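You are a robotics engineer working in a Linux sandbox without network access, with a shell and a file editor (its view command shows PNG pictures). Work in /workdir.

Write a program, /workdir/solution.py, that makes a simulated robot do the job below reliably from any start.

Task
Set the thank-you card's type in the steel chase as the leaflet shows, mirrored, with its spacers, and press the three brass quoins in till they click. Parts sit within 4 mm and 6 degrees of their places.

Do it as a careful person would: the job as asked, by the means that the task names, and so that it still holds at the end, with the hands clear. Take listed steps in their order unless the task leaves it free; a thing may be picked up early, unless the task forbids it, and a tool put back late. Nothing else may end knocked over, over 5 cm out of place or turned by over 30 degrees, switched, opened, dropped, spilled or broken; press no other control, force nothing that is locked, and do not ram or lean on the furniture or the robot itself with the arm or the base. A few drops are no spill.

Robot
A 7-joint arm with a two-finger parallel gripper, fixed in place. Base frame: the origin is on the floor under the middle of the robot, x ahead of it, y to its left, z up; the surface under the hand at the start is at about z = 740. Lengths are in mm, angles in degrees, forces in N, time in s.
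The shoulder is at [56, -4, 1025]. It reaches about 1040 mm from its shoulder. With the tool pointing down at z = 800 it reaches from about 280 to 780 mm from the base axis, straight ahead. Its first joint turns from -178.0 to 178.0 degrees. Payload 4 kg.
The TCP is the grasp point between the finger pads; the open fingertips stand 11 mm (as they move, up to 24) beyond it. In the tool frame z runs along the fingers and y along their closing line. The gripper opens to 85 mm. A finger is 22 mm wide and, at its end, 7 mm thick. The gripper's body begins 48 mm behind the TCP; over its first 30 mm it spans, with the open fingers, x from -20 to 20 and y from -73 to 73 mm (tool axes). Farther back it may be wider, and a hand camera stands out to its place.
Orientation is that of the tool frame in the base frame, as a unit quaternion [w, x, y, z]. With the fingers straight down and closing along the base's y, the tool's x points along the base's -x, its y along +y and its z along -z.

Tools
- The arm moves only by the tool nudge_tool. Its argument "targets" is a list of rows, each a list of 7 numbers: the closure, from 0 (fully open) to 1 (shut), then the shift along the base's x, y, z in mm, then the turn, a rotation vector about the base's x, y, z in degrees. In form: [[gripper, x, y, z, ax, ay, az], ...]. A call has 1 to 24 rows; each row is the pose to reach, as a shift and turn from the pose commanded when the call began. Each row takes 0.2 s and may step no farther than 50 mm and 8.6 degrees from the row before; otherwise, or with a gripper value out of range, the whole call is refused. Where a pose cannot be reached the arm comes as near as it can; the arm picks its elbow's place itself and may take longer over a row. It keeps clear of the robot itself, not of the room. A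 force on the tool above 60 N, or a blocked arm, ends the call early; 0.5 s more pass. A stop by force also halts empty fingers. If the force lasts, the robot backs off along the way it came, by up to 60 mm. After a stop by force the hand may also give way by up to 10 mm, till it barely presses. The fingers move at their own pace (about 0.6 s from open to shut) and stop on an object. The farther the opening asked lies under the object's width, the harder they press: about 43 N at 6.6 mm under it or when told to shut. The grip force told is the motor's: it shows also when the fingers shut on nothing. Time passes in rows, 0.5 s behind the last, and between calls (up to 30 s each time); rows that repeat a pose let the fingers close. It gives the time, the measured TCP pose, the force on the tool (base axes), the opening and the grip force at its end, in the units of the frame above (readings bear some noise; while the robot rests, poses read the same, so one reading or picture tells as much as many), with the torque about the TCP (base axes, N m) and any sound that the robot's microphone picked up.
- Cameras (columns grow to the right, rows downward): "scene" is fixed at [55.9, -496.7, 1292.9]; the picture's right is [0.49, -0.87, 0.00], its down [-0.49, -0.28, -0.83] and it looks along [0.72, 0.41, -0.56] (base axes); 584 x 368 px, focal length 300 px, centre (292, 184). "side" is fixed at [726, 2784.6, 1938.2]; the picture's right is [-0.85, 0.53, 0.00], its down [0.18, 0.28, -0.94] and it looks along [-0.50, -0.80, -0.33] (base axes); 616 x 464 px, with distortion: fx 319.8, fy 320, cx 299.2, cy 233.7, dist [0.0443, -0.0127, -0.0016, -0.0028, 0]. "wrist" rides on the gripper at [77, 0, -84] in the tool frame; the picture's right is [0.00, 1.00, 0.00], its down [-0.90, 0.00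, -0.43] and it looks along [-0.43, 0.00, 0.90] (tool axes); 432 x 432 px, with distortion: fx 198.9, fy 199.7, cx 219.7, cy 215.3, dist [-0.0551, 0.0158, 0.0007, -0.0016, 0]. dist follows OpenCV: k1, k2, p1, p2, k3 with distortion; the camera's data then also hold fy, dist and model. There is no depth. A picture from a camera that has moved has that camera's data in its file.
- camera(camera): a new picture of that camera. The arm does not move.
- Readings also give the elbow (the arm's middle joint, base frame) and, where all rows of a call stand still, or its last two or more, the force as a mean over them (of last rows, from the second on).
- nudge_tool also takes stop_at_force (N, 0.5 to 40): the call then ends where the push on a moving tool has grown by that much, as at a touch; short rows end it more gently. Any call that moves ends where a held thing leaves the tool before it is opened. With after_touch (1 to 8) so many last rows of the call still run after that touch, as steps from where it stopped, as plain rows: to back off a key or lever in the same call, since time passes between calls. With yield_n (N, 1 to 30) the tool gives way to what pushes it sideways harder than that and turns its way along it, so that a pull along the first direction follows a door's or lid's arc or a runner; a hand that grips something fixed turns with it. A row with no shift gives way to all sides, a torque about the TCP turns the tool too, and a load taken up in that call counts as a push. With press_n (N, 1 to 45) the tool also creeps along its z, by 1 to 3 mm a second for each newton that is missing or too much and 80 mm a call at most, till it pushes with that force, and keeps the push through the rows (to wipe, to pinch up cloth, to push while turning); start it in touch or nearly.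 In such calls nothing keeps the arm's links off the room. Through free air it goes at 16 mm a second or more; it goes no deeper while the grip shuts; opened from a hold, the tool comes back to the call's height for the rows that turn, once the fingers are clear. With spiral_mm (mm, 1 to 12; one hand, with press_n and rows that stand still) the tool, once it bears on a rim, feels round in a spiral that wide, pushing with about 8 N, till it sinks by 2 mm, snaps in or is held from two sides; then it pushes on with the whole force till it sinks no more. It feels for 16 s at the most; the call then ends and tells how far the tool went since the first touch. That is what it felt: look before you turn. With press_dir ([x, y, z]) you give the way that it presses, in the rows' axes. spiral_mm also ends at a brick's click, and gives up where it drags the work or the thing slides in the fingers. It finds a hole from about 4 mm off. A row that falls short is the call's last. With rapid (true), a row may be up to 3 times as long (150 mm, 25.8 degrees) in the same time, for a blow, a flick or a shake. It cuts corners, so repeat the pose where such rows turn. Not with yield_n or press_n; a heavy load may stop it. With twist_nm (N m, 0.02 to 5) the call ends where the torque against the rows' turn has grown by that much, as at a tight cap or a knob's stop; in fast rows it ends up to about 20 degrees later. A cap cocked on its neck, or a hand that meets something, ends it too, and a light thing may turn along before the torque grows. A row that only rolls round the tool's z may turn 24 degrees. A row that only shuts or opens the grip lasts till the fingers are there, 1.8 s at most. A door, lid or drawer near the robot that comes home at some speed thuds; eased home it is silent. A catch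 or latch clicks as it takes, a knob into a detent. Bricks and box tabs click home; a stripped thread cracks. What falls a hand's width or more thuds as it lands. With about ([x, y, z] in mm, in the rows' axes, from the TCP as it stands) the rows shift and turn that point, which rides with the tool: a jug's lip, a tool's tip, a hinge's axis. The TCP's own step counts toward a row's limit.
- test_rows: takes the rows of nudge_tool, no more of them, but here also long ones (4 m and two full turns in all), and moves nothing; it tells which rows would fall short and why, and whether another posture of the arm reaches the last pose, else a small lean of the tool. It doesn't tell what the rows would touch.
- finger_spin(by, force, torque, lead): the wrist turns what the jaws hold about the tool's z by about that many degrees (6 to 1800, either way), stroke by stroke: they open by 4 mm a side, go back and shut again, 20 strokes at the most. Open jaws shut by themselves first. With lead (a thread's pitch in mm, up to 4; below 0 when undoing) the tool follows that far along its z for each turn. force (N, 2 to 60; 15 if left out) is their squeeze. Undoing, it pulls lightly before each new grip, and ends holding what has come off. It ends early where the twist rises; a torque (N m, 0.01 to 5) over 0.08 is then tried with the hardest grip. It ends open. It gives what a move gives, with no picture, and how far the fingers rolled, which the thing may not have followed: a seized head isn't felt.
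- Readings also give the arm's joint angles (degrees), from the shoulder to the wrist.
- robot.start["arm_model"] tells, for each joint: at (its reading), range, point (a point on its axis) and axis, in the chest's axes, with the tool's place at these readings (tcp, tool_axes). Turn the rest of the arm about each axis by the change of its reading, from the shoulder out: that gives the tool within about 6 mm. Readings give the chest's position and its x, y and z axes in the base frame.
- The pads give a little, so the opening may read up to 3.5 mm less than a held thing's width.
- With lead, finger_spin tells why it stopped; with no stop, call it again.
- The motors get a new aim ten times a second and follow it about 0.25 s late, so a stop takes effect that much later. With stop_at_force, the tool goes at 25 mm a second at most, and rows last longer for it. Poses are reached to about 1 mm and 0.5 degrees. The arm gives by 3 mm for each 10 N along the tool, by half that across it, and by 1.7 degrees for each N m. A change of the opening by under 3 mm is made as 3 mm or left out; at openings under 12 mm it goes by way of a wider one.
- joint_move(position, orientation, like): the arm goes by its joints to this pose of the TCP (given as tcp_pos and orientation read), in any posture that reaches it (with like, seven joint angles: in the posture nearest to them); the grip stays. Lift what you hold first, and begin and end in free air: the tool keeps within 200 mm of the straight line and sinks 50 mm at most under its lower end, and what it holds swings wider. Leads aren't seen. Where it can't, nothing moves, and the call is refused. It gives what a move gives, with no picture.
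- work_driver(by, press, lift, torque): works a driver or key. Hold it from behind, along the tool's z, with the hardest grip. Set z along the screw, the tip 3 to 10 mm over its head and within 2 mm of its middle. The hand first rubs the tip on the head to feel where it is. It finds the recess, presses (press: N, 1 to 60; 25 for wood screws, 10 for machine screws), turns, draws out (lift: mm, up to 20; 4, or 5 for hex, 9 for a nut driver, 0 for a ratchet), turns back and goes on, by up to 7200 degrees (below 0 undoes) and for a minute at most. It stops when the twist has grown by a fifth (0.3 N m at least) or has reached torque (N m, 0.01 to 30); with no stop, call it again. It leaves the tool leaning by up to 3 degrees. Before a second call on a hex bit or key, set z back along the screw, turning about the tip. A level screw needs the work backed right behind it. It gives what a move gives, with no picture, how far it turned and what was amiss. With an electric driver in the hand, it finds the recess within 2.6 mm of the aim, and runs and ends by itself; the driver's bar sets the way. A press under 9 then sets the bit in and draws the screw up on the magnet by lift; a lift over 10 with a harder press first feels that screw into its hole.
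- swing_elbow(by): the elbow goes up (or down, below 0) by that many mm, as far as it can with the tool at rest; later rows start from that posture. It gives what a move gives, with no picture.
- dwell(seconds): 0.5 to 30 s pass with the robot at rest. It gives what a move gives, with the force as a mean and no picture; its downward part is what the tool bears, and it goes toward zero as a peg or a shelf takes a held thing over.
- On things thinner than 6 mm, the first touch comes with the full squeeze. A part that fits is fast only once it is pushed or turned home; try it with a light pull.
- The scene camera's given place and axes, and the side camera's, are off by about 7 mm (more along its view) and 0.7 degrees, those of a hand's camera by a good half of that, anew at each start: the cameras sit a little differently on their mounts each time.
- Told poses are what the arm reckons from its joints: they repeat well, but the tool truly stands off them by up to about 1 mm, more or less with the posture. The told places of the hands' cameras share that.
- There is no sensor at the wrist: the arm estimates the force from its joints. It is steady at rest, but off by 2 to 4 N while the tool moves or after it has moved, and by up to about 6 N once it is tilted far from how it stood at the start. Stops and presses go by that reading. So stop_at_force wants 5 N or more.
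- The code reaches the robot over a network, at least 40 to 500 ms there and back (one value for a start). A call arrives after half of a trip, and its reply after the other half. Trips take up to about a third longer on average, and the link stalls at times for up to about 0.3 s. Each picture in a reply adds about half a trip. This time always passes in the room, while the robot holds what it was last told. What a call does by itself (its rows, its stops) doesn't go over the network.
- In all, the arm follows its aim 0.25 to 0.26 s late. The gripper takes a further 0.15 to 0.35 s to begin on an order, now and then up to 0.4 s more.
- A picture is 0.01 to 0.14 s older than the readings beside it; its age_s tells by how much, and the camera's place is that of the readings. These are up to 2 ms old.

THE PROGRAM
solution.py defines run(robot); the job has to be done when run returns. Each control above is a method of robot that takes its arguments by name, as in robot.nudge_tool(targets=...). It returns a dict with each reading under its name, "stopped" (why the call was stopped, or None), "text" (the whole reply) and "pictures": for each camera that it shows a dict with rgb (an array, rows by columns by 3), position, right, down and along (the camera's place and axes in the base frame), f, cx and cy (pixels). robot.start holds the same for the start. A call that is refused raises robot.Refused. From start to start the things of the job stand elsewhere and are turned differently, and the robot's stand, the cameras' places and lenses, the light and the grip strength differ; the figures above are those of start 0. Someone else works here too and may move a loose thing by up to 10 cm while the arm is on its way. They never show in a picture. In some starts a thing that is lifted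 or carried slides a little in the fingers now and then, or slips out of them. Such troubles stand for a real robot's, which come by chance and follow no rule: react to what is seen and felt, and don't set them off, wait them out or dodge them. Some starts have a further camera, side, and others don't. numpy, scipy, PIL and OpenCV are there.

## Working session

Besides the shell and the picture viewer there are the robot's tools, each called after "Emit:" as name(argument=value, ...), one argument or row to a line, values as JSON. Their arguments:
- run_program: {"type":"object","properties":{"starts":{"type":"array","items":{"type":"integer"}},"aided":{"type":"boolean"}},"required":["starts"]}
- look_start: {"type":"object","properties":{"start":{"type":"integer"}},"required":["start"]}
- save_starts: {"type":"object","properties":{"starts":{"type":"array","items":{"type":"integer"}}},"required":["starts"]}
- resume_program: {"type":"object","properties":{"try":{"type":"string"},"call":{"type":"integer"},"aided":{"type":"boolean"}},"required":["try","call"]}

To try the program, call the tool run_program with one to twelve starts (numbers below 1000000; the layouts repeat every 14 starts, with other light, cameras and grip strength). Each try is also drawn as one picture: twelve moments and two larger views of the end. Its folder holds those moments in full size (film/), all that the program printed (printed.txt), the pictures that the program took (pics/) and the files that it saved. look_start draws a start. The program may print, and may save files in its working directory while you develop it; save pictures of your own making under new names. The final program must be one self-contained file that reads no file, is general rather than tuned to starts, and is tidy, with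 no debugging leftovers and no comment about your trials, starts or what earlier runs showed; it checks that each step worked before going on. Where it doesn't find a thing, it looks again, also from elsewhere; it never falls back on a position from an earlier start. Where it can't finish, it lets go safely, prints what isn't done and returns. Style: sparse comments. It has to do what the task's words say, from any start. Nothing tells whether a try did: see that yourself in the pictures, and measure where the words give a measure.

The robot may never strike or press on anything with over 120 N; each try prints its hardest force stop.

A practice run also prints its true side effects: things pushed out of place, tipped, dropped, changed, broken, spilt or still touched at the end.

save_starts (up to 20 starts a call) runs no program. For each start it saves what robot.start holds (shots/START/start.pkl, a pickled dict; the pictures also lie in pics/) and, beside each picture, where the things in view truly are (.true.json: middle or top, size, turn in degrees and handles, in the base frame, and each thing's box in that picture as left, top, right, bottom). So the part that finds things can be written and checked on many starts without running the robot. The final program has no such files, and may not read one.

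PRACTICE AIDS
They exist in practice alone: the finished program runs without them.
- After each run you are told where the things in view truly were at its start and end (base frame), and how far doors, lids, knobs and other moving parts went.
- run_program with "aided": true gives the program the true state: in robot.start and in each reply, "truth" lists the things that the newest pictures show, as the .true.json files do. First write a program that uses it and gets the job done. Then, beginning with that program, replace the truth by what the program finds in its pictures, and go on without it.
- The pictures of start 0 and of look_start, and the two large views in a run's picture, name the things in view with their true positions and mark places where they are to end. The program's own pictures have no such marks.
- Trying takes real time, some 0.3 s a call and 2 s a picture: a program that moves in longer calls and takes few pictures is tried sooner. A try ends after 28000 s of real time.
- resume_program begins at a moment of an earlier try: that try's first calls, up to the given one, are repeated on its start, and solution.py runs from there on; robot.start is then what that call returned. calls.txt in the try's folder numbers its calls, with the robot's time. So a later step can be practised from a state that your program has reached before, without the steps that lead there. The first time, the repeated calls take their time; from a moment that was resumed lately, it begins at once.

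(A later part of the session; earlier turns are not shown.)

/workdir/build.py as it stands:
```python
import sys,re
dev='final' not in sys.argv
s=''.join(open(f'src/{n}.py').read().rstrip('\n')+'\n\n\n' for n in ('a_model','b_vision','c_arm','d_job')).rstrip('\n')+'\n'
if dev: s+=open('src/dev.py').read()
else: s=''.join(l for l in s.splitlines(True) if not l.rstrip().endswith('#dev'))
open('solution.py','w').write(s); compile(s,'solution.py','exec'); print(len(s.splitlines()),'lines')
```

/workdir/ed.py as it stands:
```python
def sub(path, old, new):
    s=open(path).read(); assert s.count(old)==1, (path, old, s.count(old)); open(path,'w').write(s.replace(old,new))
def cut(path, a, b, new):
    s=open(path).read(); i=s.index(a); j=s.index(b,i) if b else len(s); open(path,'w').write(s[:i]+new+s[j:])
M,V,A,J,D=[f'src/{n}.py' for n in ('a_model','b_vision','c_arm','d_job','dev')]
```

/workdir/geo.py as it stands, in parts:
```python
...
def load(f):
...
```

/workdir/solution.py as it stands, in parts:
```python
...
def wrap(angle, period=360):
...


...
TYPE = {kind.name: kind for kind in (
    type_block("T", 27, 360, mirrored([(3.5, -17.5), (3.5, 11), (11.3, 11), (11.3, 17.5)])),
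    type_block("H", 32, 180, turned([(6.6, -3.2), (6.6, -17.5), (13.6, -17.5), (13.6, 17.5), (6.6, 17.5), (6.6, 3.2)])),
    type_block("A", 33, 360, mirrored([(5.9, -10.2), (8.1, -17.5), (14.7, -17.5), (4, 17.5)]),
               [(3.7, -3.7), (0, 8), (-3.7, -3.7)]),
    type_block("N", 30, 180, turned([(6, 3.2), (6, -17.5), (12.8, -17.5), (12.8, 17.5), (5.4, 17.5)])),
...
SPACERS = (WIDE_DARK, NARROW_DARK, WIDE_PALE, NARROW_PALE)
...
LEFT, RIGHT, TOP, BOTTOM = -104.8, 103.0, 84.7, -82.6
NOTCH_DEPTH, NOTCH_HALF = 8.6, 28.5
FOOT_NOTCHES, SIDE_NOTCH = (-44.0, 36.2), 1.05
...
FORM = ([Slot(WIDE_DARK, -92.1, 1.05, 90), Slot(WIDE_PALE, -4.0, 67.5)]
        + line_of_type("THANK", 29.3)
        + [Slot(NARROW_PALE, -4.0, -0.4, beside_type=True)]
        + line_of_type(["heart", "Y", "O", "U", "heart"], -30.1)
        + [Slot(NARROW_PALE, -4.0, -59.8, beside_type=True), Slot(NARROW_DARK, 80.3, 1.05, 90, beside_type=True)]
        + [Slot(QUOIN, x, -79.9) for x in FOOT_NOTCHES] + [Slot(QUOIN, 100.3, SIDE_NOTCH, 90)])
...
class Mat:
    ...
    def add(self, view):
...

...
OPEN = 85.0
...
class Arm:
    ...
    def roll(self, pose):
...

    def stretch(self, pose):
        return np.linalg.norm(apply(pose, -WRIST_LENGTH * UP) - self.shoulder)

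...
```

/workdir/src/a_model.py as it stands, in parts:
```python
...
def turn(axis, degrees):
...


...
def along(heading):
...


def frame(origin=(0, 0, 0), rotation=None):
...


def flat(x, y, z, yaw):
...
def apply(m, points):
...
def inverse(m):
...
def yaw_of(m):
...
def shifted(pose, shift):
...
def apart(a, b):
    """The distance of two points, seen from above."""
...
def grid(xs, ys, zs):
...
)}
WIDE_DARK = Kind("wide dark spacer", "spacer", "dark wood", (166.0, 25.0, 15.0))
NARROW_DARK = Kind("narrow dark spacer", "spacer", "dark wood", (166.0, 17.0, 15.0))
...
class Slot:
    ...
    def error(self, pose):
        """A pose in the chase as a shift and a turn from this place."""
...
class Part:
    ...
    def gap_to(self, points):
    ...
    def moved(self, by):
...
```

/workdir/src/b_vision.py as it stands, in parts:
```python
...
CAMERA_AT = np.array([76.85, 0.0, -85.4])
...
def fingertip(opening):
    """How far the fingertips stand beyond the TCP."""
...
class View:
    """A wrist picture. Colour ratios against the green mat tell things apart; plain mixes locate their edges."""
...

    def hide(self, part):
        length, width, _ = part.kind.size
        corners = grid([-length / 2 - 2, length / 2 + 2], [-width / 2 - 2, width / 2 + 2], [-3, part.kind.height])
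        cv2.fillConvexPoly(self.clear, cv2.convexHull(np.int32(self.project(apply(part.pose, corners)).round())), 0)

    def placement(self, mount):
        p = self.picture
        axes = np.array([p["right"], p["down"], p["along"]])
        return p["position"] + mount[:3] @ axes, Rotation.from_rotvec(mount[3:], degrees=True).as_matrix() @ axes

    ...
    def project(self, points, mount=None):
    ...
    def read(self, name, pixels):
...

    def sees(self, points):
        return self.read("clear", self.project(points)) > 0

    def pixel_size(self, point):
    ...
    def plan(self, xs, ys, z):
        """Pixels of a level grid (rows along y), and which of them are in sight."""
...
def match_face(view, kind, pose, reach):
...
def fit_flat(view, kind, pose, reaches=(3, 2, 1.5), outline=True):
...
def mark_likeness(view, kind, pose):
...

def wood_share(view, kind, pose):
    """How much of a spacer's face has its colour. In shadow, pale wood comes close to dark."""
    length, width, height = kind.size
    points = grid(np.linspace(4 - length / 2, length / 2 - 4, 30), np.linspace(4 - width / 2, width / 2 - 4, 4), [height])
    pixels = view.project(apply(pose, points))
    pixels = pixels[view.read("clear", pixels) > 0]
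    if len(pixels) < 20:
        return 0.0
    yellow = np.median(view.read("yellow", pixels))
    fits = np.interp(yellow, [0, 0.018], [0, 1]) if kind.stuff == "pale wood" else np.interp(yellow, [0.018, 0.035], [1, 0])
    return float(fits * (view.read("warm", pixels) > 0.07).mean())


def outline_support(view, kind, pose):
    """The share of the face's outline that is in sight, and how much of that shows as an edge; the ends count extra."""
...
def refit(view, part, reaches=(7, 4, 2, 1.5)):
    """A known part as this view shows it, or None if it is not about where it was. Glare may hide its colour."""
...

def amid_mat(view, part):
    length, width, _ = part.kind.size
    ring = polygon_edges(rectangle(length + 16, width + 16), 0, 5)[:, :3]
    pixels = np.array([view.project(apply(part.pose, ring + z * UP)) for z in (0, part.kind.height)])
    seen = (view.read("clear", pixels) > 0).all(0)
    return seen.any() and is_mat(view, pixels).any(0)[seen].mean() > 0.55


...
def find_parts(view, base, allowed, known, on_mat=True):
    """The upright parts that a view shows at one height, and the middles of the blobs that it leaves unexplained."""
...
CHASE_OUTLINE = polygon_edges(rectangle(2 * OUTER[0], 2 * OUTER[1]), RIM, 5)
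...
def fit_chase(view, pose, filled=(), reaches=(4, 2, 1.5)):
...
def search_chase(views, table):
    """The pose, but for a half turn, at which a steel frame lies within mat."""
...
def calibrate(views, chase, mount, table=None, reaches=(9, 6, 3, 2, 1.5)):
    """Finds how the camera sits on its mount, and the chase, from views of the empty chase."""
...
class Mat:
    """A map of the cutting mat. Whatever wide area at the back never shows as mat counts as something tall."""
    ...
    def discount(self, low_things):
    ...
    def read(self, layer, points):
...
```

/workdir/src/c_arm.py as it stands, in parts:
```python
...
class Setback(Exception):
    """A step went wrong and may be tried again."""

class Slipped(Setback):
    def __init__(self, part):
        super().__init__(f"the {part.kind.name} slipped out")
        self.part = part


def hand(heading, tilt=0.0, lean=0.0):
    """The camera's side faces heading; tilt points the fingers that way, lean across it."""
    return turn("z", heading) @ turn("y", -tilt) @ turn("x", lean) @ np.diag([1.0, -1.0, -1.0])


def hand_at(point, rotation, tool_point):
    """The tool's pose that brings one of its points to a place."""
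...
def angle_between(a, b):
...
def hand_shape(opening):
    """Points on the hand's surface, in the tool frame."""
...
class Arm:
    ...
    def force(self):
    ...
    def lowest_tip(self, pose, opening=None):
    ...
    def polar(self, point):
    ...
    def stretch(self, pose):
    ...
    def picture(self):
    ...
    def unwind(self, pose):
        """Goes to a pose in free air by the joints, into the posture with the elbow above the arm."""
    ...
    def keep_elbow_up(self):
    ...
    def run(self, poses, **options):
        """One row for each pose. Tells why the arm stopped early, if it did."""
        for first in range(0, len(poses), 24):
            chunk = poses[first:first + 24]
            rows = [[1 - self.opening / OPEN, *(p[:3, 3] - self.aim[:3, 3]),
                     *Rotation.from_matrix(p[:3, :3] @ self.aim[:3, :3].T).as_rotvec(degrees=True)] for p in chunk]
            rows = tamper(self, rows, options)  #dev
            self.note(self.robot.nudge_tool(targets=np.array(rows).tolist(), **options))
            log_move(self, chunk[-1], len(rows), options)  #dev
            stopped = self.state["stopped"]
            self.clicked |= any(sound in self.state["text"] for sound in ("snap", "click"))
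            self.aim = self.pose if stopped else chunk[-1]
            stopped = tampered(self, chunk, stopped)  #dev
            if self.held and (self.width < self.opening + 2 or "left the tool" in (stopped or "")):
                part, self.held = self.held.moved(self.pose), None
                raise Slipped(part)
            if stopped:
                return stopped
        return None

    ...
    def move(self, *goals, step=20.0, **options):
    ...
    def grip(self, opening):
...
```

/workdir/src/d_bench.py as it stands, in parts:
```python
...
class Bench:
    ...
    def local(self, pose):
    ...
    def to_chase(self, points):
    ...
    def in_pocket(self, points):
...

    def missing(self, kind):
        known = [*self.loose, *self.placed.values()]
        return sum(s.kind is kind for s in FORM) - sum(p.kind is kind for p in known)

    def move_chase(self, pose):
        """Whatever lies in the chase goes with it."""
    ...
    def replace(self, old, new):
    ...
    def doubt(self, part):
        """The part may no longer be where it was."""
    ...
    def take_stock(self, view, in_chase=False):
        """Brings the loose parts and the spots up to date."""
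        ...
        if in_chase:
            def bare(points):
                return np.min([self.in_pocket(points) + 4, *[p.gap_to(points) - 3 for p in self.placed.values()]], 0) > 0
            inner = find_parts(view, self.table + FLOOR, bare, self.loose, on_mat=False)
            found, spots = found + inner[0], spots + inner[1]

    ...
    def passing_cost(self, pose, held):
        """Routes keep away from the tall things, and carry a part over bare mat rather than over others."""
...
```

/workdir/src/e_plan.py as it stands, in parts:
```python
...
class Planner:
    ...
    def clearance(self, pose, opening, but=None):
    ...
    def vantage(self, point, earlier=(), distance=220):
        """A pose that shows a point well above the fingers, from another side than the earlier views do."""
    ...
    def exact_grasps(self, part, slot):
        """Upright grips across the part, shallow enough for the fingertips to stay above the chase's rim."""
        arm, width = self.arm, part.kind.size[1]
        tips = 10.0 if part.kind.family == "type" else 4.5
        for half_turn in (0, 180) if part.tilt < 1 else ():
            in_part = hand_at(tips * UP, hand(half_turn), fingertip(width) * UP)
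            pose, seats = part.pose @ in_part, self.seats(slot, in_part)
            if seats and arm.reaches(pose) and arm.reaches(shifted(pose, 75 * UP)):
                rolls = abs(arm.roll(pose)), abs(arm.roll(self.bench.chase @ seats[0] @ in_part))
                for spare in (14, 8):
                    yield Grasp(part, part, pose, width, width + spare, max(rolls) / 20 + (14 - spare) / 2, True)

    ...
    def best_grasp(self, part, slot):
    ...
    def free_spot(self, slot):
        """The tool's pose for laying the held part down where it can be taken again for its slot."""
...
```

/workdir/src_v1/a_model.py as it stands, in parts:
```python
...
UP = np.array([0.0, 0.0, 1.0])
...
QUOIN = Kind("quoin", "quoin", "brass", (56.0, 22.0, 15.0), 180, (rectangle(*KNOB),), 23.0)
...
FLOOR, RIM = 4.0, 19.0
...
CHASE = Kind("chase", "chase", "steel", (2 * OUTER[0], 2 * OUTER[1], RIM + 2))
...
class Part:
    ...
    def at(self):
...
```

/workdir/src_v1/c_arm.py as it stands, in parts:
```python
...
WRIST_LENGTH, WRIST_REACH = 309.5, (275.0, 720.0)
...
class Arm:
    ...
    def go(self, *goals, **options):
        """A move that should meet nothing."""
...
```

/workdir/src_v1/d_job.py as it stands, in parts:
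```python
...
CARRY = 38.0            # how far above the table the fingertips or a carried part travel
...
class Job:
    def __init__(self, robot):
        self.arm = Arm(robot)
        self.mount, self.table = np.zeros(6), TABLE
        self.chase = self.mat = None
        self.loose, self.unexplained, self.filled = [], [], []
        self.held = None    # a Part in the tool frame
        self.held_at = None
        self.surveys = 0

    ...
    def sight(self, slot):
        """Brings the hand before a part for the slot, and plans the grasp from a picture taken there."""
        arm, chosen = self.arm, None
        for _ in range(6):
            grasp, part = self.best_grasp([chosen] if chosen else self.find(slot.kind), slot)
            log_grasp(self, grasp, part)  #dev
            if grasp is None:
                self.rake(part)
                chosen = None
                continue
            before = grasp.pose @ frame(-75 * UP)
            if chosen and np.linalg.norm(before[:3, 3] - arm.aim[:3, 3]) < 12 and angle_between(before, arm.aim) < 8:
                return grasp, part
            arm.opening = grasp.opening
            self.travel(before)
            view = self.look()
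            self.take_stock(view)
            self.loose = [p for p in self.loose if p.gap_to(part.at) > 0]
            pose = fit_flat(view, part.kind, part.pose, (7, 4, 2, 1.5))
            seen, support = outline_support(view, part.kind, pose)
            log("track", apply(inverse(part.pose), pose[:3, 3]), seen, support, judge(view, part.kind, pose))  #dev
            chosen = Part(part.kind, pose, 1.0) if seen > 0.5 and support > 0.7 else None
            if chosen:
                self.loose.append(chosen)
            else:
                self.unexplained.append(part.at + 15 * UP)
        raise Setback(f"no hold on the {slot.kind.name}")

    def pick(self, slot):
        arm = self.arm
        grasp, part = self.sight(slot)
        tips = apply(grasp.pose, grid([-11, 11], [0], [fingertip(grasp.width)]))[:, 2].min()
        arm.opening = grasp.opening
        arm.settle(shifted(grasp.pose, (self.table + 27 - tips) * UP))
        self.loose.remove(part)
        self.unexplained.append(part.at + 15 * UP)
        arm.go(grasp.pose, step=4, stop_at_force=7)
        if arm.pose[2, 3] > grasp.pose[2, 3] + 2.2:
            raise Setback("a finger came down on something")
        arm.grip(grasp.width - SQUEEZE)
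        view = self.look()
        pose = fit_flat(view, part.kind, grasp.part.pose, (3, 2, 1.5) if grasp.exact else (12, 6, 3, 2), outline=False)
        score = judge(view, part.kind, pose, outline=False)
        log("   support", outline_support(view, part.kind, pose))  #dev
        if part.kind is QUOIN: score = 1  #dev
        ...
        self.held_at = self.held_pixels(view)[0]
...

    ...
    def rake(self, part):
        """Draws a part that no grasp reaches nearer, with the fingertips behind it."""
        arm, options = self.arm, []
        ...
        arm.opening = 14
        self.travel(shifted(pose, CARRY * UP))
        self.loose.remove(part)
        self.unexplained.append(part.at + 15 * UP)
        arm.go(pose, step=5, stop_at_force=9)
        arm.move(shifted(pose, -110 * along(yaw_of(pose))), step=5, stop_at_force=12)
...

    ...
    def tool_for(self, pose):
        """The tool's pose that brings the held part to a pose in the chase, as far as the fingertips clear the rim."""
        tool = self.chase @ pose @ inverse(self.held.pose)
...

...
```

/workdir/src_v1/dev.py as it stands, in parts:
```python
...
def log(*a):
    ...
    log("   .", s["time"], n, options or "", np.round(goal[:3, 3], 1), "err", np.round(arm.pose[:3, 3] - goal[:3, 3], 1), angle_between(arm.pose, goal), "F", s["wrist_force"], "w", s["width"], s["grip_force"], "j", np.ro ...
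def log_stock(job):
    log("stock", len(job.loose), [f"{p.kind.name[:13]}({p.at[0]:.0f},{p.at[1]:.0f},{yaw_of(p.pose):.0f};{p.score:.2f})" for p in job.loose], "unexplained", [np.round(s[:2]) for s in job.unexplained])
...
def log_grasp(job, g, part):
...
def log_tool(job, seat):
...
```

```bash
cd /workdir && cat > /tmp/e5.py <<'EOF'
from ed import *
B='src/d_bench.py'
cut(A, "class Slipped(Setback):", "def hand(heading,", "")
sub(A, '''                part, self.held = self.held.moved(self.pose), None
                raise Slipped(part)
''', '''                self.lost, self.held = self.held.moved(self.pose), None
                raise Setback(f"the {self.lost.kind.name} slipped out")
''')
sub(A, '''        self.held = None   # a Part in the tool frame
''', '''        self.held = None   # a Part in the tool frame
        self.lost = None   # a Part that left the fingers, where they were when that showed
''')
cut(V, "    def hide(self, part):", "    def placement(", '''    def cover(self, parts, margin=2):
        """A mask of the pixels that these parts take up."""
        mask = np.zeros_like(self.clear)
        for part in parts:
            x, y = np.array(part.kind.size[:2]) / 2 + margin
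            corners = apply(part.pose, grid([-x, x], [-y, y], [-margin, part.kind.height]))
            cv2.fillConvexPoly(mask, cv2.convexHull(np.int32(self.project(corners).round())), 1)
        return mask

    def hide(self, part):
        self.clear &= 1 - self.cover([part], 3)

''')
sub(V, '''    def sees(self, points):
        return self.read("clear", self.project(points)) > 0
''', '''    def sees(self, points, cover=None):
        uv = np.clip(np.int32(self.project(points).round()), 0, np.array(self.clear.shape[::-1]) - 1)
        return (self.clear if cover is None else self.clear & (1 - cover))[uv[..., 1], uv[..., 0]] > 0
''')
sub(B, '''            def bare(points):
                return np.min([self.in_pocket(points) + 4, *[p.gap_to(points) - 3 for p in self.placed.values()]], 0) > 0
            inner = find_parts(view, self.table + FLOOR, bare, self.loose, on_mat=False)
''', '''            cover = view.cover(self.placed.values())
            inner = find_parts(view, self.table + FLOOR, lambda p: (self.to_chase(p) < 12) & view.sees(p, cover),
                               self.loose, on_mat=False)
            inner = [p for p in inner[0] if self.in_pocket(p.corners).min() > -2.5], inner[1]
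''')
sub(V, '''def amid_mat(''', '''def edge_support(view, kind, pose, direction):
    """How much of the face's edge towards a direction shows as an edge."""
    matches = match_face(view, kind, pose, 2)
    hits, seen, points = (np.concatenate(c) for c in zip(*[(m.hits(), m.seen, m.points) for m in matches]))
    reach = points @ np.round(direction @ pose[:3, :3])
    edge = seen & (reach > reach.max() - 0.1)
    return hits[edge].mean() if edge.sum() > 2 else 0.0


def amid_mat(''')
sub(V, '''def wood_share(view, kind, pose):
    """How much of a spacer's face has its colour. In shadow, pale wood comes close to dark."""
''', '''def wood_share(view, kind, pose, any_wood=False):
    """How much of a spacer's face has its colour. In shadow, pale wood comes close to dark."""
''')
sub(V, "return float(fits * (view.read", "return float(max(fits, any_wood) * (view.read")
EOF
PYTHONPATH=. python3 /tmp/e5.py; git -C /workdir status 2>/dev/null | head -1; rm src/d_job.py
cat > src/f_look.py <<'EOF'
# ---------------------------------------------------------------- looking round

SURVEY = ((410, 12, (0, 30, 60)), (590, 22, (52,)), (640, 35, (30,)), (590, 22, (4,)), (730, 35, (-14, -40)),
          (590, 22, (-52, -26)), (410, 12, (-60, -30)))   # the camera's radius and tilt, and its bearings


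class Scout:
    """Moves the hand over the table and keeps the bench's picture of it up to date."""

    def __init__(self, robot):
        self.arm, self.bench = Arm(robot), Bench()
        self.plan = Planner(self.arm, self.bench)
        self.mount = np.zeros(6)
        self.surveys = 0
        self.examined = []

    def look(self):
        view = View(self.arm.picture(), self.arm.width, self.mount)
        if self.arm.held:
            view.hide(self.arm.held.moved(self.arm.pose))
        return view

    def travel(self, goal):
        arm, bench = self.arm, self.bench
        points = np.vstack([hand_shape(round(arm.opening)), *([arm.held.corners] if arm.held else [])])
        lowest = min((points @ pose[2, :3]).min() for pose in (arm.aim, goal))
        arm.travel(goal, bench.table + (CARRY if arm.held else 60) - lowest, lambda pose: bench.passing_cost(pose, arm.held))

    def go_home(self):
        self.arm.unwind(frame(self.arm.spot(390, 0, self.bench.table + 260), hand(0, 10)))

    def view_from(self, point, height, heading, tilt):
        pose = hand_at([point[0], point[1], self.bench.table + height], hand(heading, tilt), CAMERA_AT)
        while self.arm.stretch(pose) > WRIST_REACH[1]:
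            pose = shifted(pose, -10 * along(self.arm.polar(point)[1]))
        self.travel(pose)
        return self.look()

    def survey(self):
        self.arm.opening = 14
        offset = (0, 9, -9)[self.surveys % 3]
        self.surveys += 1
        return [self.view_from(self.arm.spot(radius, bearing + offset, 0), 300, bearing + offset, tilt)
                for radius, tilt, bearings in SURVEY for bearing in bearings]

    def chase_views(self, chase, stands):
        bearing = self.arm.polar(chase[:3, 3])[1]
        return [self.view_from(chase[:3, 3], height, bearing + roll, tilt) for roll, tilt, height in stands]

    def touch(self, point, heading, opening=0, above=14):
        """How far above a point the fingertips meet something. They stay in touch."""
        arm = self.arm
        arm.opening = opening
        pose = hand_at(point, hand(heading), fingertip(opening) * UP)
        self.travel(shifted(pose, (above + 8) * UP))
        arm.go(shifted(pose, above * UP))
        if not arm.move(shifted(pose, -9 * UP), step=1.2, stop_at_force=6):
            raise Setback("the fingertips met nothing")
        log("touch", arm.pose[2, 3] - pose[2, 3], arm.force)  #dev
        return arm.pose[2, 3] - pose[2, 3]

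    def take_bearings(self):
        """Finds the chase, the camera's true place, the table's height and the loose parts."""
        arm, bench = self.arm, self.bench
        survey = self.survey()
        rough = search_chase(survey, bench.table)
        if rough is None:
            raise Setback("the chase is not in sight")
        views = self.chase_views(rough, ((-110, 10, 230), (-40, 0, 180), (20, 20, 260), (110, 5, 200)))
        chase, mount, share = max((calibrate(views, rough @ flat(0, 0, 0, a), self.mount) for a in (0, 180)),
                                  key=lambda result: result[2])
        log("chase", chase[:3, 3], yaw_of(chase), mount, share)  #dev
        if share < 0.85:
            raise Setback("the chase does not match")
        rise = self.touch(apply(chase, FLOOR * UP), arm.polar(chase[:3, 3])[1], 14, 8)
        arm.go(shifted(arm.aim, 30 * UP))
        if abs(rise) > 5:
            raise Setback("the chase's floor is not where it seemed")
        bench.table = chase[2, 3] + rise
        views += [v for v in survey if v.sees(apply(chase, CHASE_OUTLINE[:, :3])).mean() > 0.3]
        bench.chase, self.mount, _ = calibrate(views, chase, mount, bench.table, (3, 2, 1.5))
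        log("chase", bench.chase[:3, 3], yaw_of(bench.chase), self.mount, bench.table)  #dev
        self.take_stock_of([View(v.picture, 14, self.mount) for v in survey])

    def take_stock_of(self, survey):
        bench = self.bench
        bench.mat = Mat(survey, bench.table)
        bench.mat.discount([Part(CHASE, bench.chase)])
        bench.loose, bench.spots, self.examined = [], [], []
        for view in survey:
            bench.take_stock(view, in_chase=self.surveys > 1)
        log_stock(self)  #dev

    def follow_chase(self, view):
        bench = self.bench
        chase, share = fit_chase(view, bench.chase, bench.placed)
        log("   follow", bench.local(chase)[:2, 3], yaw_of(bench.local(chase)), share)  #dev
        if share > 0.6:
            return bench.move_chase(chase)
        views = self.chase_views(bench.chase, ((-45, 10, 250), (45, 10, 250)))
        starts = [bench.chase]
        if (rough := search_chase(views, bench.table)) is not None:
            starts += [rough, rough @ flat(0, 0, 0, 180)]
        fits = [fit_chase(v, start, bench.placed, (9, 6, 3, 2, 1.5)) for v in views for start in starts]
        chase, share = max(fits, key=lambda result: result[1] - 0.2 * (abs(yaw_of(bench.local(result[0]))) > 90))
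        log("chase again", bench.local(chase)[:2, 3], yaw_of(bench.local(chase)), share)  #dev
        if share > 0.7:
            bench.move_chase(chase)
        raise Setback("the chase was not where it had been")

    def examine(self, spot):
        """Looks at a spot from up to three sides, till it is explained."""
        bench, views = self.bench, []
        self.examined.append(spot)
        while len(views) < 3 and (pose := self.plan.vantage(spot, views)) is not None:
            self.arm.opening = 14
            self.travel(pose)
            views.append(self.look())
            bench.take_stock(views[-1], in_chase=bench.to_chase(spot) < 150)
            log_stock(self, spot)  #dev
            near = [s for s in bench.spots if apart(s, spot) < 30]
            if not near:
                self.examined.pop()
                return
            spot = near[-1]

    def search(self, kind, near=None):
        """Examines the spots, the likeliest first, while a part of this kind is unaccounted for."""
        bench = self.bench
        for _ in range(8):
            spots = [s for s in bench.spots if all(apart(s, e) > 35 for e in self.examined)]
            if bench.missing(kind) <= 0 or not spots:
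                return
            self.examine(min(spots, key=lambda s: -bench.mat.read(bench.mat.to_tall, s) if near is None else apart(s, near)))

    def seek(self, part):
        """Looks for a part that has left the place where it was last known."""
        self.bench.doubt(part)
        self.examined = []
        self.search(part.kind, part.at)

    def find(self, kind):
        """The loose parts of a kind; with none to be found, it looks all round again."""
        for again in range(3):
            if again:
                self.take_stock_of(self.survey())
            self.search(kind)
            if parts := [p for p in self.bench.loose if p.kind is kind]:
                return parts
        raise Unfinished(f"the {kind.name} cannot be found")
EOF
cat > /tmp/e6.py <<'EOF'
from ed import *
sub(A, '''def hand(heading,''', '''class Unfinished(Exception):
    """The job cannot be finished."""


def hand(heading,''')
sub(A, "        self.lost = None   # a Part that left the fingers, where they were when that showed\n", "        self.lost = None   # a Part that is no longer where it was last known\n")
EOF
PYTHONPATH=. python3 /tmp/e6.py
```

```text
(no output)
```

```bash
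cd /workdir && cat > src/g_job.py <<'EOF'
# ---------------------------------------------------------------- the job

SQUEEZE = 7.0
FINGER_GAP = 9.5
ACROSS = np.array([1.0, 0.0, 0.0])   # along the lines of type, from the first wall towards the side quoin


class Job(Scout):
    def __init__(self, robot):
        super().__init__(robot)
        self.pushes = 0
        self.locked = set()   # the slots whose quoins have clicked

    # ------------------------------------------------------------ fetching

    def sight(self, slot):
        """Brings the hand before a part for the slot, and plans the grasp from a picture taken there."""
        arm, bench, chosen = self.arm, self.bench, None
        for _ in range(7):
            parts = [chosen] if chosen else self.find(slot.kind)
            parts = [p for p in parts if bench.to_chase(p.at) < 0 or p.tilt > 1] or parts
            grasps = [g for p in parts if (g := self.plan.best_grasp(p, slot))]
            if not grasps:
                self.rake(parts[0])
                chosen = None
                continue
            grasp = min(grasps, key=lambda g: g.cost + apart(g.part.at, arm.aim[:3, 3]) / 100)
            log_grasp(self, grasp)  #dev
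            before, old = grasp.pose @ frame(-75 * UP), grasp.part
            arm.opening = grasp.opening
            if chosen and np.linalg.norm(before[:3, 3] - arm.aim[:3, 3]) < 12 and angle_between(before, arm.aim) < 8:
                return grasp
            self.travel(before)
            if old.tilt > 1:
                return grasp
            view = self.look()
            bench.doubt(old)
            bench.replace(None, refit(view, old))
            bench.take_stock(view, in_chase=bench.to_chase(old.at) < 0)
            chosen = next((p for p in bench.loose if p.kind is slot.kind and p.distance < 260 and apart(p.at, old.at) < 25), None)
            if not chosen:
                self.examined = []
                self.search(slot.kind, old.at)
        raise Setback(f"there is no hold on the {slot.kind.name}")

    def pick(self, slot):
        """Takes a part for the slot. Tells whether the hold is fit for setting it."""
        arm, bench, kind = self.arm, self.bench, slot.kind
        grasp = self.sight(slot)
        above = max(grasp.part.top + 4, bench.table + 27) - arm.lowest_tip(grasp.pose, grasp.width)
        arm.go(shifted(grasp.pose, above * UP))
        bench.replace(grasp.part, None)
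        arm.lost = closed = grasp.closed
        arm.go(grasp.pose, step=4, stop_at_force=7)
        if arm.pose[2, 3] > grasp.pose[2, 3] + 2.2:
            raise Setback("a finger came down on something")
        arm.grip(grasp.width - SQUEEZE)
        log("closed", grasp.width, arm.width)  #dev
        if abs(arm.width - grasp.width) > 3.5:
            raise Setback(f"the fingers missed the {kind.name}")
        if grasp.width == 17 and abs(arm.width - kind.size[2]) < 0.8:
            arm.lost = None
            bench.replace(None, on_its_side(closed))
            raise Setback(f"the {kind.name} lies on its side")
        fit = grasp.exact
        if fit:
            view = self.look()
            seen = Part(kind, fit_flat(view, kind, closed.pose, outline=False))
            evidence = mark_likeness(view, kind, seen.pose) if kind.family == "type" else outline_support(view, kind, seen.pose)[1]
            log("gripped", apply(inverse(closed.pose), seen.pose[:3, 3])[:2], yaw_of(inverse(closed.pose) @ seen.pose), evidence)  #dev
            fit = evidence > 0.45 and apart(seen.at, closed.at) < 4 and angle_between(seen.pose, closed.pose) < 3.5
            closed = seen if fit else closed
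        arm.held, arm.lost = closed.moved(inverse(arm.pose)), None
        arm.go(shifted(arm.aim, (bench.table + CARRY - closed.corners[:, 2].min()) * UP), step=15)
        return fit

    def release(self, spare, lying):
        arm = self.arm
        arm.held = None
        self.bench.replace(None, lying)
        arm.grip(arm.width + spare)
        arm.go(arm.aim @ frame(-32 * UP), step=10)

    def lay_aside(self, slot):
        arm, bench = self.arm, self.bench
        tool = self.plan.free_spot(slot)
        self.travel(shifted(tool, CARRY * UP))
        arm.go(shifted(tool, 14 * UP))
        arm.move(shifted(tool, -1.5 * UP), step=4, stop_at_force=6)
        part = arm.held.moved(arm.pose)
        log("laid", part.at, part.tilt)  #dev
        if part.tilt < 8:
            self.release(14, Part(part.kind, flat(*part.at[:2], bench.table, yaw_of(part.pose)), 0.8, 300))
        else:
            arm.lost = part
            self.release(14, None)

    def rake(self, part):
        """Draws a part that no grasp reaches nearer, with the fingertips behind it."""
        arm = self.arm
        pose = self.plan.rake(part)
        log("rake", part.kind.name, part.at)  #dev
        forward = along(yaw_of(pose))
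        arm.opening = 14
        self.travel(shifted(pose, CARRY * UP))
        arm.go(pose, step=5, stop_at_force=9)
        arm.move(shifted(pose, -110 * forward), step=5, stop_at_force=12)
        arm.go(shifted(arm.aim, 5 * forward), shifted(arm.aim, CARRY * UP), step=15)
        self.seek(part.moved(frame(-40 * forward)) if self.bench.replace(part, None) is None else part)

    # ------------------------------------------------------------ setting

    def tool_for(self, pose):
        """The tool's pose that brings the held part to a pose in the chase, as far as the fingertips clear the rim."""
        tool = self.bench.chase @ pose @ inverse(self.arm.held.pose)
        return shifted(tool, max(0, self.bench.table + RIM + 1.2 - self.arm.lowest_tip(tool)) * UP)

    def lower(self, *poses):
        """A part that has slid down in the fingers meets the floor early; one that stops higher is on something."""
        arm = self.arm
        if arm.move(*[self.tool_for(p) for p in poses], step=3, stop_at_force=9):
            foot = arm.held.moved(arm.pose).corners[:, 2].min() - self.bench.table
            log("lower stopped", foot, arm.force)  #dev
            if foot > RIM - 2 or arm.held.kind.family != "type":
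                raise Setback(f"the {arm.held.kind.name} came down on something")
            arm.held = arm.held.moved(frame((foot - FLOOR) * UP))

    def insert(self, slot):
        arm, kind = self.arm, slot.kind
        seats = self.plan.seats(slot, inverse(arm.held.pose))
        if not seats:
            raise Setback(f"the {kind.name} is held the wrong way round")
        seat = seats[0]
        gap = FINGER_GAP if slot.beside_type else {"type": 3, "spacer": 4, "quoin": -0.2}[kind.family]
        lengthwise = ACROSS * (slot.yaw == 0 and kind is not QUOIN)
        entry = shifted(seat, gap * slot.outward + 3 * lengthwise)
        self.travel(self.tool_for(shifted(entry, (CARRY - FLOOR) * UP + 3 * lengthwise + 3 * slot.outward * (kind.family == "type"))))
        self.follow_chase(self.look())
        if kind.stuff == "dark wood":
            self.tip_in(slot, entry)
        else:
            arm.go(self.tool_for(shifted(entry, 25 * UP)))
            self.lower(*self.shimmy(entry) if kind is QUOIN else (), shifted(entry, 0.5 * UP))
        log_tool(self, seat)  #dev
        rest = entry if kind is QUOIN else shifted(seat, gap * slot.outward * slot.beside_type + 0.5 * UP)
        if inward := (-1.2 * (lengthwise + slot.outward * (not slot.beside_type)) * (kind is not QUOIN)).any():
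            inward = -1.2 * (lengthwise + slot.outward * (not slot.beside_type))
            arm.go(self.tool_for(shifted(rest, inward)), step=2)
            log_tool(self, seat)  #dev
            arm.go(self.tool_for(shifted(rest, inward / 6)))
        self.pushes, arm.clicked = 0, False
        self.release(4.5 if kind.family == "spacer" else 6, Part(kind, self.bench.chase @ flat(*rest[:2, 3], FLOOR, yaw_of(rest)), 0.8))

    def shimmy(self, entry):
        return [entry @ frame((side, 0, RIM - FLOOR + height)) for side, height in ((0, 3), (1.1, 0.3), (-1.1, -0.7), (1.1, -1.7))]

    def tip_in(self, slot, entry):
        """A dark spacer is nearly as long as the chase: one end goes in first and finds the wall."""
        end = np.array([entry[0, 3], slot.y + slot.kind.size[0] / 2, FLOOR])

        def tipped(forward, height, angle):
            return frame(end + [0, forward, height], turn("x", -angle)) @ frame(-end) @ entry

        self.arm.go(self.tool_for(tipped(-3, 22, 3)))
        self.lower(tipped(-3, 11.5, 3))
        self.arm.go(self.tool_for(tipped(1.6, 11.5, 3)), step=2)
        self.lower(tipped(1.3, 11.5, 0), tipped(0.3, 9, 0), entry)

EOF
cat > /tmp/e7.py <<'EOF'
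from ed import *
G='src/g_job.py'
sub(G, '''        if inward := (-1.2 * (lengthwise + slot.outward * (not slot.beside_type)) * (kind is not QUOIN)).any():
            inward = -1.2 * (lengthwise + slot.outward * (not slot.beside_type))
''', '''        inward = -1.2 * (lengthwise + slot.outward * (not slot.beside_type))
        if kind is not QUOIN and inward.any():
''')
sub(G, '''        self.seek(part.moved(frame(-40 * forward)) if self.bench.replace(part, None) is None else part)
''', '''        self.seek(part.moved(frame(-40 * forward)))
''')
sub(G, '''        self.travel(shifted(pose, CARRY * UP))
        arm.go(pose, step=5, stop_at_force=9)
''', '''        self.travel(shifted(pose, CARRY * UP))
        self.bench.doubt(part)
        arm.go(pose, step=5, stop_at_force=9)
''')
open(M,'a').write('''

def on_its_side(spacer):
    _, width, height = spacer.kind.size
    return Part(spacer.kind, spacer.pose @ frame((0, height / 2, width / 2), turn("x", 90)))
''')
EOF
PYTHONPATH=. python3 /tmp/e7.py
```

```text
(no output)
```

```bash
cd /workdir && cat >> src/g_job.py <<'EOF'
    # ------------------------------------------------------------ checking and locking

    def within(self, slot, part, inward, outward, twist):
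        """Whether a part rests in the chase no farther from its place than this, towards the walls and the quoins."""
        shift, turned_by = slot.error(self.bench.local(part.pose))
        gaps = [shift @ slot.outward, shift[0] if slot.yaw == 0 else shift[1] * (slot.kind is QUOIN)]
        return (part.kind is slot.kind and self.bench.rests(part) and abs(turned_by) < twist
                and -inward < min(gaps) and max(gaps) < outward and np.linalg.norm(shift) < 20)

    def near_its_place(self, slot):
        limits = (3.3, 3.3, 4.5) if slot.kind is QUOIN or self.pushes > 3 else (3.3, 15, 12 if slot.kind.marks else 5)
        return next((p for p in self.bench.loose if self.within(slot, p, *limits)), None)

    def measure(self, view, slot, part):
        """A part at or near its place as this view shows it, or None. Neighbours hide most of its outline."""
        kind = slot.kind
        outward, across = (self.bench.chase[:3, :3] @ way for way in (slot.outward, ACROSS))
        for b, a in product((0, 5, 10) if slot.yaw == 0 else (0,), (0, 4, -4, 8)):
            pose = fit_flat(view, kind, shifted(part.pose, a * outward + b * across), outline=False)
            if kind.family == "spacer":
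                score = min(wood_share(view, kind, pose, any_wood=True), edge_support(view, kind, pose, outward),
                            0.3 + edge_support(view, kind, pose, across))
            else:
                score = outline_support(view, kind, pose)[1] + 0.1 if kind is QUOIN else mark_likeness(view, kind, pose)
            log("   measure", kind.name, a, b, *slot.error(self.bench.local(pose)), score)  #dev
            if score > 0.7:
                return Part(kind, pose, 0.8)
        return None

    def inspect(self, slot, part):
        arm, views = self.arm, []
        pose = hand_at(part.at, hand(yaw_of(arm.aim)), [10, 0, 120])
        while len(views) < 3 and pose is not None:
            self.travel(pose)
            views.append(self.look())
            self.follow_chase(views[-1])
            if seen := self.measure(views[-1], slot, part):
                self.bench.replace(part, seen)
                return seen
            pose = self.plan.vantage(part.at, views)
        self.bench.replace(part, None)
        arm.lost = part
        raise Setback(f"the {slot.kind.name} is not where it was put")

    def push_home(self, slot, part):
        """Pushes a part against its neighbours if it needs that, and tells whether it did."""
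        if self.within(slot, part, 3.3, *((3.3, 4.5) if self.pushes > 1 or slot.kind is QUOIN else (2.0, 3.0))):
            return False
        if self.near_its_place(slot) is not part:
            raise Setback(f"the {slot.kind.name} is off its place")
        self.pushes += 1
        length, width, _ = slot.kind.size
        shift, twist = slot.error(self.bench.local(part.pose))
        slant = abs(np.sin(np.radians(twist)))
        home = np.array([slot.x, slot.y, RIM + (1.5 if slot.kind.marks else -3.5)])
        if slot.yaw == 0 and shift[0] > 2:
            self.hook(home + [length / 2, shift[1], 0], ACROSS, shift[0] + slant * width / 2)
        if shift @ slot.outward > 2 or abs(twist) > 3:
            spots = [(slot.x, SIDE_NOTCH)] if slot.yaw else [(x, slot.y) for x in ([slot.x] if slot.kind.marks else FOOT_NOTCHES)]
            for x, y in spots:
                gap = shift @ slot.outward + slant * (apart(home, np.array([x, y])) + 11)
                self.hook(np.array([x, y, home[2]]) + width / 2 * slot.outward, slot.outward, gap)
        self.bench.replace(part, Part(slot.kind, self.bench.chase @ slot.pose, 0.8))
        return True

    def hook(self, face, outward, gap):
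        """Draws a part in with one fingertip till its side is at face. The hand leans so that the other clears the type."""
        arm, chase = self.arm, self.bench.chase
        heading = yaw_of(chase) + np.degrees(np.arctan2(outward[1], outward[0])) + 90
        side = 1 if abs(wrap(heading - arm.polar(chase[:3, 3])[1])) < 90 else -1
        rotation = hand(heading + 90 - 90 * side, lean=10 * side)
        space = np.array([RIGHT + NOTCH_DEPTH, BOTTOM - NOTCH_DEPTH, 0]) @ outward - face @ outward
        start = min(gap + 2.5, (gap + space - 7.3) / 2)

        def tip_at(away, height=0.0):
            return hand_at(apply(chase, face + away * outward + height * UP), rotation, [0, side * OPEN / 2, fingertip(OPEN)])

        arm.opening = OPEN
        self.travel(tip_at(start, 30))
        arm.go(tip_at(start, 9))
        arm.go(tip_at(start), step=2, stop_at_force=9)
        arm.go(tip_at(-4.5), tip_at(-4.5), step=3)
        log("pushed", (apply(self.bench.local(arm.pose), [0, side * OPEN / 2, fingertip(OPEN)]) - face) @ outward, arm.force)  #dev
        arm.go(tip_at(2), tip_at(2, 15), step=5)

    def secure(self, slot, part):
        """Feels whether a close-fitting part lies on the floor, and presses a quoin till it clicks."""
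        arm, bench, kind = self.arm, self.bench, slot.kind
        if kind.stuff != "dark wood" and kind is not QUOIN or slot in self.locked:
            return
        top = slot.pose[:3, 3] + kind.height * UP + 5 * slot.outward * (kind is not QUOIN)
        top = apply(bench.chase, top)
        rise = self.touch(top, arm.handy(yaw_of(bench.chase) + slot.yaw, top), above=18)
        touched = arm.aim
        if kind is QUOIN and rise < 5:
            for depth in (9, 12, 15, 18):
                arm.go(*[shifted(touched, -depth * UP)] * 3, step=2.5)
                log("press", depth, arm.pose[2, 3] - touched[2, 3], arm.force, arm.clicked)  #dev
                if arm.clicked or arm.force[2] > 42:
                    break
        arm.go(touched, shifted(touched, 20 * UP), step=10)
        if kind is QUOIN and arm.clicked:
            self.locked.add(slot)
        elif kind is QUOIN or rise > 3.5:
            bench.replace(part, part.moved(frame(max(rise, 1.5) * UP)))
            raise Setback(f"the {kind.name} did not go in")

    def sits(self, view, slot):
        if slot.kind.family == "spacer":
            return wood_share(view, slot.kind, self.bench.chase @ slot.pose, any_wood=True) > 0.6
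        part = self.measure(view, slot, self.bench.placed[slot])
        return part is not None and self.within(slot, part, 3.6, 3.6, 5.5)

    def check_form(self):
        """Looks over all that is set; what seems amiss counts as loose again."""
        bench, views = self.bench, []
        doubtful = [slot for slot in bench.placed if slot not in self.locked]
        self.arm.opening = 14
        while doubtful and len(views) < 4 and (pose := self.plan.vantage(bench.chase[:3, 3], views)) is not None:
            self.travel(pose)
            views.append(self.look())
            self.follow_chase(views[-1])
            doubtful = [slot for slot in doubtful if not self.sits(views[-1], slot)]
        log("form checked", len(views), [s.kind.name for s in doubtful] or "")  #dev
        for slot in doubtful:
            bench.replace(None, bench.placed.pop(slot))

    # ------------------------------------------------------------ the whole

    def back_off(self):
        arm = self.arm
        with suppress(Setback, arm.robot.Refused):
            if not arm.held and arm.width > arm.opening + 2:
                arm.grip(arm.width + 8)
            arm.move(shifted(arm.aim, np.clip(self.bench.table + 60 - arm.lowest_tip(arm.aim), 0, 45) * UP), step=10)
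            if np.linalg.norm(arm.pose[:3, 3] - arm.aim[:3, 3]) > 5 or angle_between(arm.pose, arm.aim) > 3:
                self.go_home()

    def attempt(self, step, times, *arguments):
        """Repeats a step till it tells that it is done, backing off after each setback."""
        trouble = "it would not come right"
        for _ in range(times):
            try:
                if step(*arguments) is not False:
                    return
            except (Setback, self.arm.robot.Refused) as setback:
                log("SETBACK", self.arm.state["time"], setback)  #dev
                print("setback", self.arm.state["time"], str(setback)[:90])  #dev
                trouble = setback
                self.back_off()
        raise Unfinished(trouble)

    def advance(self, slot):
        """Takes the next step towards filling a slot. Tells whether it is filled."""
        arm, bench = self.arm, self.bench
        if arm.held:
            self.lay_aside(slot)
        if arm.lost:
            lost, arm.lost = arm.lost, None
            self.seek(lost)
        part = self.near_its_place(slot)
        if part is None:
            arm.keep_elbow_up()
            if self.pick(slot):
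                self.insert(slot)
            return False
        part = self.inspect(slot, part)
        if self.push_home(slot, part):
            return False
        self.secure(slot, part)
        bench.replace(part, None)
        bench.placed[slot] = part
        return True

    def left_to_do(self):
        return [slot for slot in FORM if slot not in self.bench.placed]

    def work(self):
        if not restore(self):  #dev
          self.attempt(self.go_home, 2)
          self.attempt(self.take_bearings, 3)
        for _ in range(len(FORM) + 8):
            if not self.left_to_do():
                return
            slot, self.pushes = self.left_to_do()[0], 0
            checkpoint(self)  #dev
            log("=====", slot.kind.name, self.arm.state["time"])  #dev
            self.attempt(self.advance, 20, slot)
            if not self.left_to_do() or slot.kind is not QUOIN and self.left_to_do()[0].kind is QUOIN:
                self.attempt(self.check_form, 3)
        raise Unfinished("parts keep seeming out of place")

    def withdraw(self):
        arm = self.arm
        if arm.held:
            with suppress(Unfinished):
                self.attempt(lambda: arm.held and self.lay_aside(self.left_to_do()[0]), 3)
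        self.back_off()
        with suppress(Setback, arm.robot.Refused):
            self.travel(frame(arm.spot(390, 0, self.bench.table + 220), hand(0, 10)))


def run(robot):
    job = Job(robot)
    try:
        job.work()
    except Unfinished as reason:
        print(f"Stopped: {reason}.")
        log("UNFINISHED", reason)  #dev
    finally:
        job.withdraw()
        names = [slot.kind.name for slot in job.left_to_do()]
        print(f"Not set: {', '.join(names)}." if names else "The form is set and its three quoins have clicked.")
        log("END", names or "all set", job.arm.state["time"])  #dev
EOF
cat > /tmp/e8.py <<'EOF'
from ed import *
G='src/g_job.py'; B='src/d_bench.py'; P='src/e_plan.py'
sub(B, '''    def missing(self, kind):''', '''    def rests(self, part):
        """Whether a part stands upright on the mat or on the chase's floor."""
        return part.tilt < 1 and abs(part.pose[2, 3] - self.table - FLOOR * (self.to_chase(part.at) < 0)) < 1

    def missing(self, kind):''')
sub(P, "if part.tilt < 1 else ():", "if self.bench.rests(part) else ():")
sub(G, "or p.tilt > 1] or parts", "or not bench.rests(p)] or parts")
sub(G, "if old.tilt > 1:", "if not bench.rests(old):")
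sub(A, '''    def stretch(self, pose):''', '''    def handy(self, heading, point):
        """Of a heading and its opposite, the one that the wrist turns to more easily at a point."""
        rolls = [wrap(h - self.polar(point)[1]) for h in (heading, heading + 180)]
        return heading + 180 * np.argmin([abs(r - self.roll(self.aim)) + 360 * (abs(r) > 150) for r in rolls])

    def stretch(self, pose):''')
sub('build.py', "('a_model','b_vision','c_arm','d_job')", "('a_model','b_vision','c_arm','d_bench','e_plan','f_look','g_job')")
open('ed.py','a').write("B,P,L,G=[f'src/{n}.py' for n in ('d_bench','e_plan','f_look','g_job')]\n")
cut(D, "def log_stock(job):", None, '''def log_stock(job, near=None):
    b = job.bench
    ok = lambda p: near is None or apart(p, near) < 200
    log("stock" if near is None else f"examine {np.round(near[:2])}", len(b.loose), [f"{p.kind.name[:13]}({p.at[0]:.0f},{p.at[1]:.0f},{yaw_of(p.pose):.0f};{p.score:.2f})" for p in b.loose if ok(p.at)] or "", "spots", [np.round(s[:2]) for s in b.spots if ok(s)] or "")
def log_grasp(job, g):
    part = g.part
    log("grasp", part.kind.name, part.at[:2], yaw_of(part.pose), "tilt", part.tilt, "score", part.score, "exact", g.exact, "cost", g.cost, "tilt", np.degrees(np.arccos(min(1, -g.pose[2, 2]))), "roll", job.arm.roll(g.pose), "skew", wrap(yaw_of(g.closed.pose) - yaw_of(part.pose)), "w", g.width, "open", g.opening, "room", job.plan.clearance(g.pose, g.opening, part))
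def log_tool(job, seat):
    p = job.bench.local(job.arm.pose) @ job.arm.held.pose
    log("part at", p[:3, 3] - seat[:3, 3], Rotation.from_matrix(p[:3, :3] @ seat[:3, :3].T).as_rotvec(degrees=True), "F", job.arm.force @ job.bench.chase[:3, :3])
import pickle as _pickle, os as _os
_KNOWN = [*TYPE.values(), *SPACERS, QUOIN, CHASE, *FORM]
class _P(_pickle.Pickler):
    def persistent_id(self, o):
        if isinstance(o, (Kind, Slot)): return next((i for i, k in enumerate(_KNOWN) if k is o), None)
        return {Part: "Part", Mat: "Mat"}.get(o) if isinstance(o, type) else None
class _U(_pickle.Unpickler):
    def persistent_load(self, i): return globals()[i] if isinstance(i, str) else _KNOWN[i]
def checkpoint(job, name=None):
    name = name or f"ck{len(job.bench.placed)}"
    state = {k: v for k, v in job.__dict__.items() if k not in ("arm", "bench", "plan")}
    with open(f"{name}.pkl", "wb") as f: _P(f).dump((state, job.bench.__dict__, job.arm.opening))
    log("   . checkpoint", name, job.arm.state["time"])
def restore(job):
    if job.arm.state["time"] < 1: return False
    state, bench, job.arm.opening = _U(open(open("/workdir/resume.txt").read().strip(), "rb")).load()
    job.__dict__.update(state); job.bench.__dict__.update(bench)
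    return True
_DROPS = DROP_PLAN
_drop = dict(n=0, now=False, rng=np.random.default_rng(_os.getpid()))
def tamper(arm, rows, options):
    _drop["now"] = False
    if _DROPS and arm.held and len(rows) > 6 and not options and np.linalg.norm(rows[-1][1:3]) > 100 and _drop["rng"].random() < _DROPS:
        k = int(_drop["rng"].integers(2, len(rows) - 1)); _drop["now"] = True
        rows = [list(r) for r in rows]
        for r in rows[k:]: r[0] = max(0, 1 - (arm.width + 10) / OPEN)
        _drop["rows"] = min(len(rows), k + 5); rows = rows[:_drop["rows"]]
        log("DELIBERATE DROP", arm.held.kind.name, k)
    return rows
def tampered(arm, chunk, stopped):
    if _drop["now"]:
        arm.aim = arm.pose
        return "left the tool"
    return stopped
''')
sub('build.py', "if dev: s+=open('src/dev.py').read()", "if dev: s+=open('src/dev.py').read().replace('DROP_PLAN', next((a[5:] for a in sys.argv if a.startswith('drop=')), '0'))")
EOF
PYTHONPATH=. python3 /tmp/e8.py && python3 build.py && python3 -m pyflakes solution.py 2>&1 | head; cat geo.py | head -40; ls runs/018_start14/pics | head -50 | tr '\n' ' '; grep "^inspect quoin\|^chase" runs/018_start14/dev.txt runs/016_start14/dev.txt
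```

```text
1818 lines
python3.13: No module named pyflakes
import cv2,numpy as np,json
def Kof(c): return np.array([[c['f'],0,c['cx']],[0,c.get('fy',c['f']),c['cy']],[0,0,1.]])
def ray(c,u,v):
    p=cv2.undistortPoints(np.array([[[u,v]]],float),Kof(c),np.array(c.get('dist',[0]*5),float))[0,0]
    return np.array(c['position'],float),p[0]*np.array(c['right'])+p[1]*np.array(c['down'])+np.array(c['along'])
def hit(c,u,v,z):
    o,d=ray(c,u,v); return o+d*(z-o[2])/d[2]
def tri(rs):
    A=0;b=0
    for o,d in rs:
        d=d/np.linalg.norm(d);M=np.eye(3)-np.outer(d,d);A=A+M;b=b+M@o
    return np.linalg.solve(A,b)
def load(f):
    c=json.load(open(f.replace('.png','.json'))); c['rgb']=cv2.imread(f)[:,:,::-1].copy()
    for k in ('position','right','down','along'): c[k]=np.array(c[k])
    return c
def proj(c,P):
    P=np.asarray(P,float); Q=(P-c['position'])@np.array([c['right'],c['down'],c['along']]).T
    x=Q[...,0]/Q[...,2];y=Q[...,1]/Q[...,2];k1,k2,p1,p2,k3=c.get('dist',[0]*5)
    r2=x*x+y*y;g=1+r2*(k1+r2*(k2+r2*k3))
    return np.stack([c['f']*(x*g+2*p1*x*y+p2*(r2+2*x*x))+c['cx'],c.get('fy',c['f'])*(y*g+p1*(r2+2*y*y)+2*p2*x*y)+c['cy']],-1)
def rect(c,o,ex,ey,w,h,res):
    u,v=np.meshgrid(np.arange(int(w/res))*res,np.arange(int(h/res))*res)
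    P=np.array(o)+u[...,None]*np.array(ex)+v[...,None]*np.array(ey)
    m=proj(c,P).astype(np.float32)
    return cv2.remap(c['rgb'],m[...,0],m[...,1],cv2.INTER_CUBIC)
427_wrist.json 427_wrist.png 431_wrist.json 431_wrist.png 440_wrist.json 440_wrist.png 444_wrist.json 444_wrist.png 449_wrist.json 449_wrist.png 454_wrist.json 454_wrist.png 480_wrist.json 480_wrist.png 482_wrist.json 482_wrist.png 486_wrist.json 486_wrist.png 495_wrist.json 495_wrist.png 500_wrist.json 500_wrist.png 504_wrist.json 504_wrist.png 509_wrist.json 509_wrist.png 535_wrist.json 535_wrist.png 537_wrist.json 537_wrist.png 541_wrist.json 541_wrist.png 550_wrist.json 550_wrist.png 555_wrist.json 555_wrist.png 559_wrist.json 559_wrist.png 564_wrist.json 564_wrist.png 590_wrist.json 590_wrist.png 592_wrist.json 592_wrist.png runs/018_start14/dev.txt:inspect quoin [-0.26 0.22] -0.1 0.53
runs/018_start14/dev.txt:inspect quoin [-0.24 0.43] -1.43 0.65
runs/018_start14/dev.txt:inspect quoin [0.17 0.55] -0.94 0.78
runs/018_start14/dev.txt:inspect quoin [-0 0.28] -1.44 0.97
runs/018_start14/dev.txt:inspect quoin [-0.42 0.37] -1.99 0.95
runs/018_start14/dev.txt:inspect quoin [0.02 0.98] -0.56 0.94
runs/016_start14/dev.txt:chase [445.91 35.05 740.35] -40.43 [2.85 4.07 -2.13 -0.15 -0.4 -0.48] 0.99
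runs/016_start14/dev.txt:chase [445.92 35.05 740.44] -40.49 [2.73 4.05 -2.21 -0.13 -0.4 -0.54] 740.44
```

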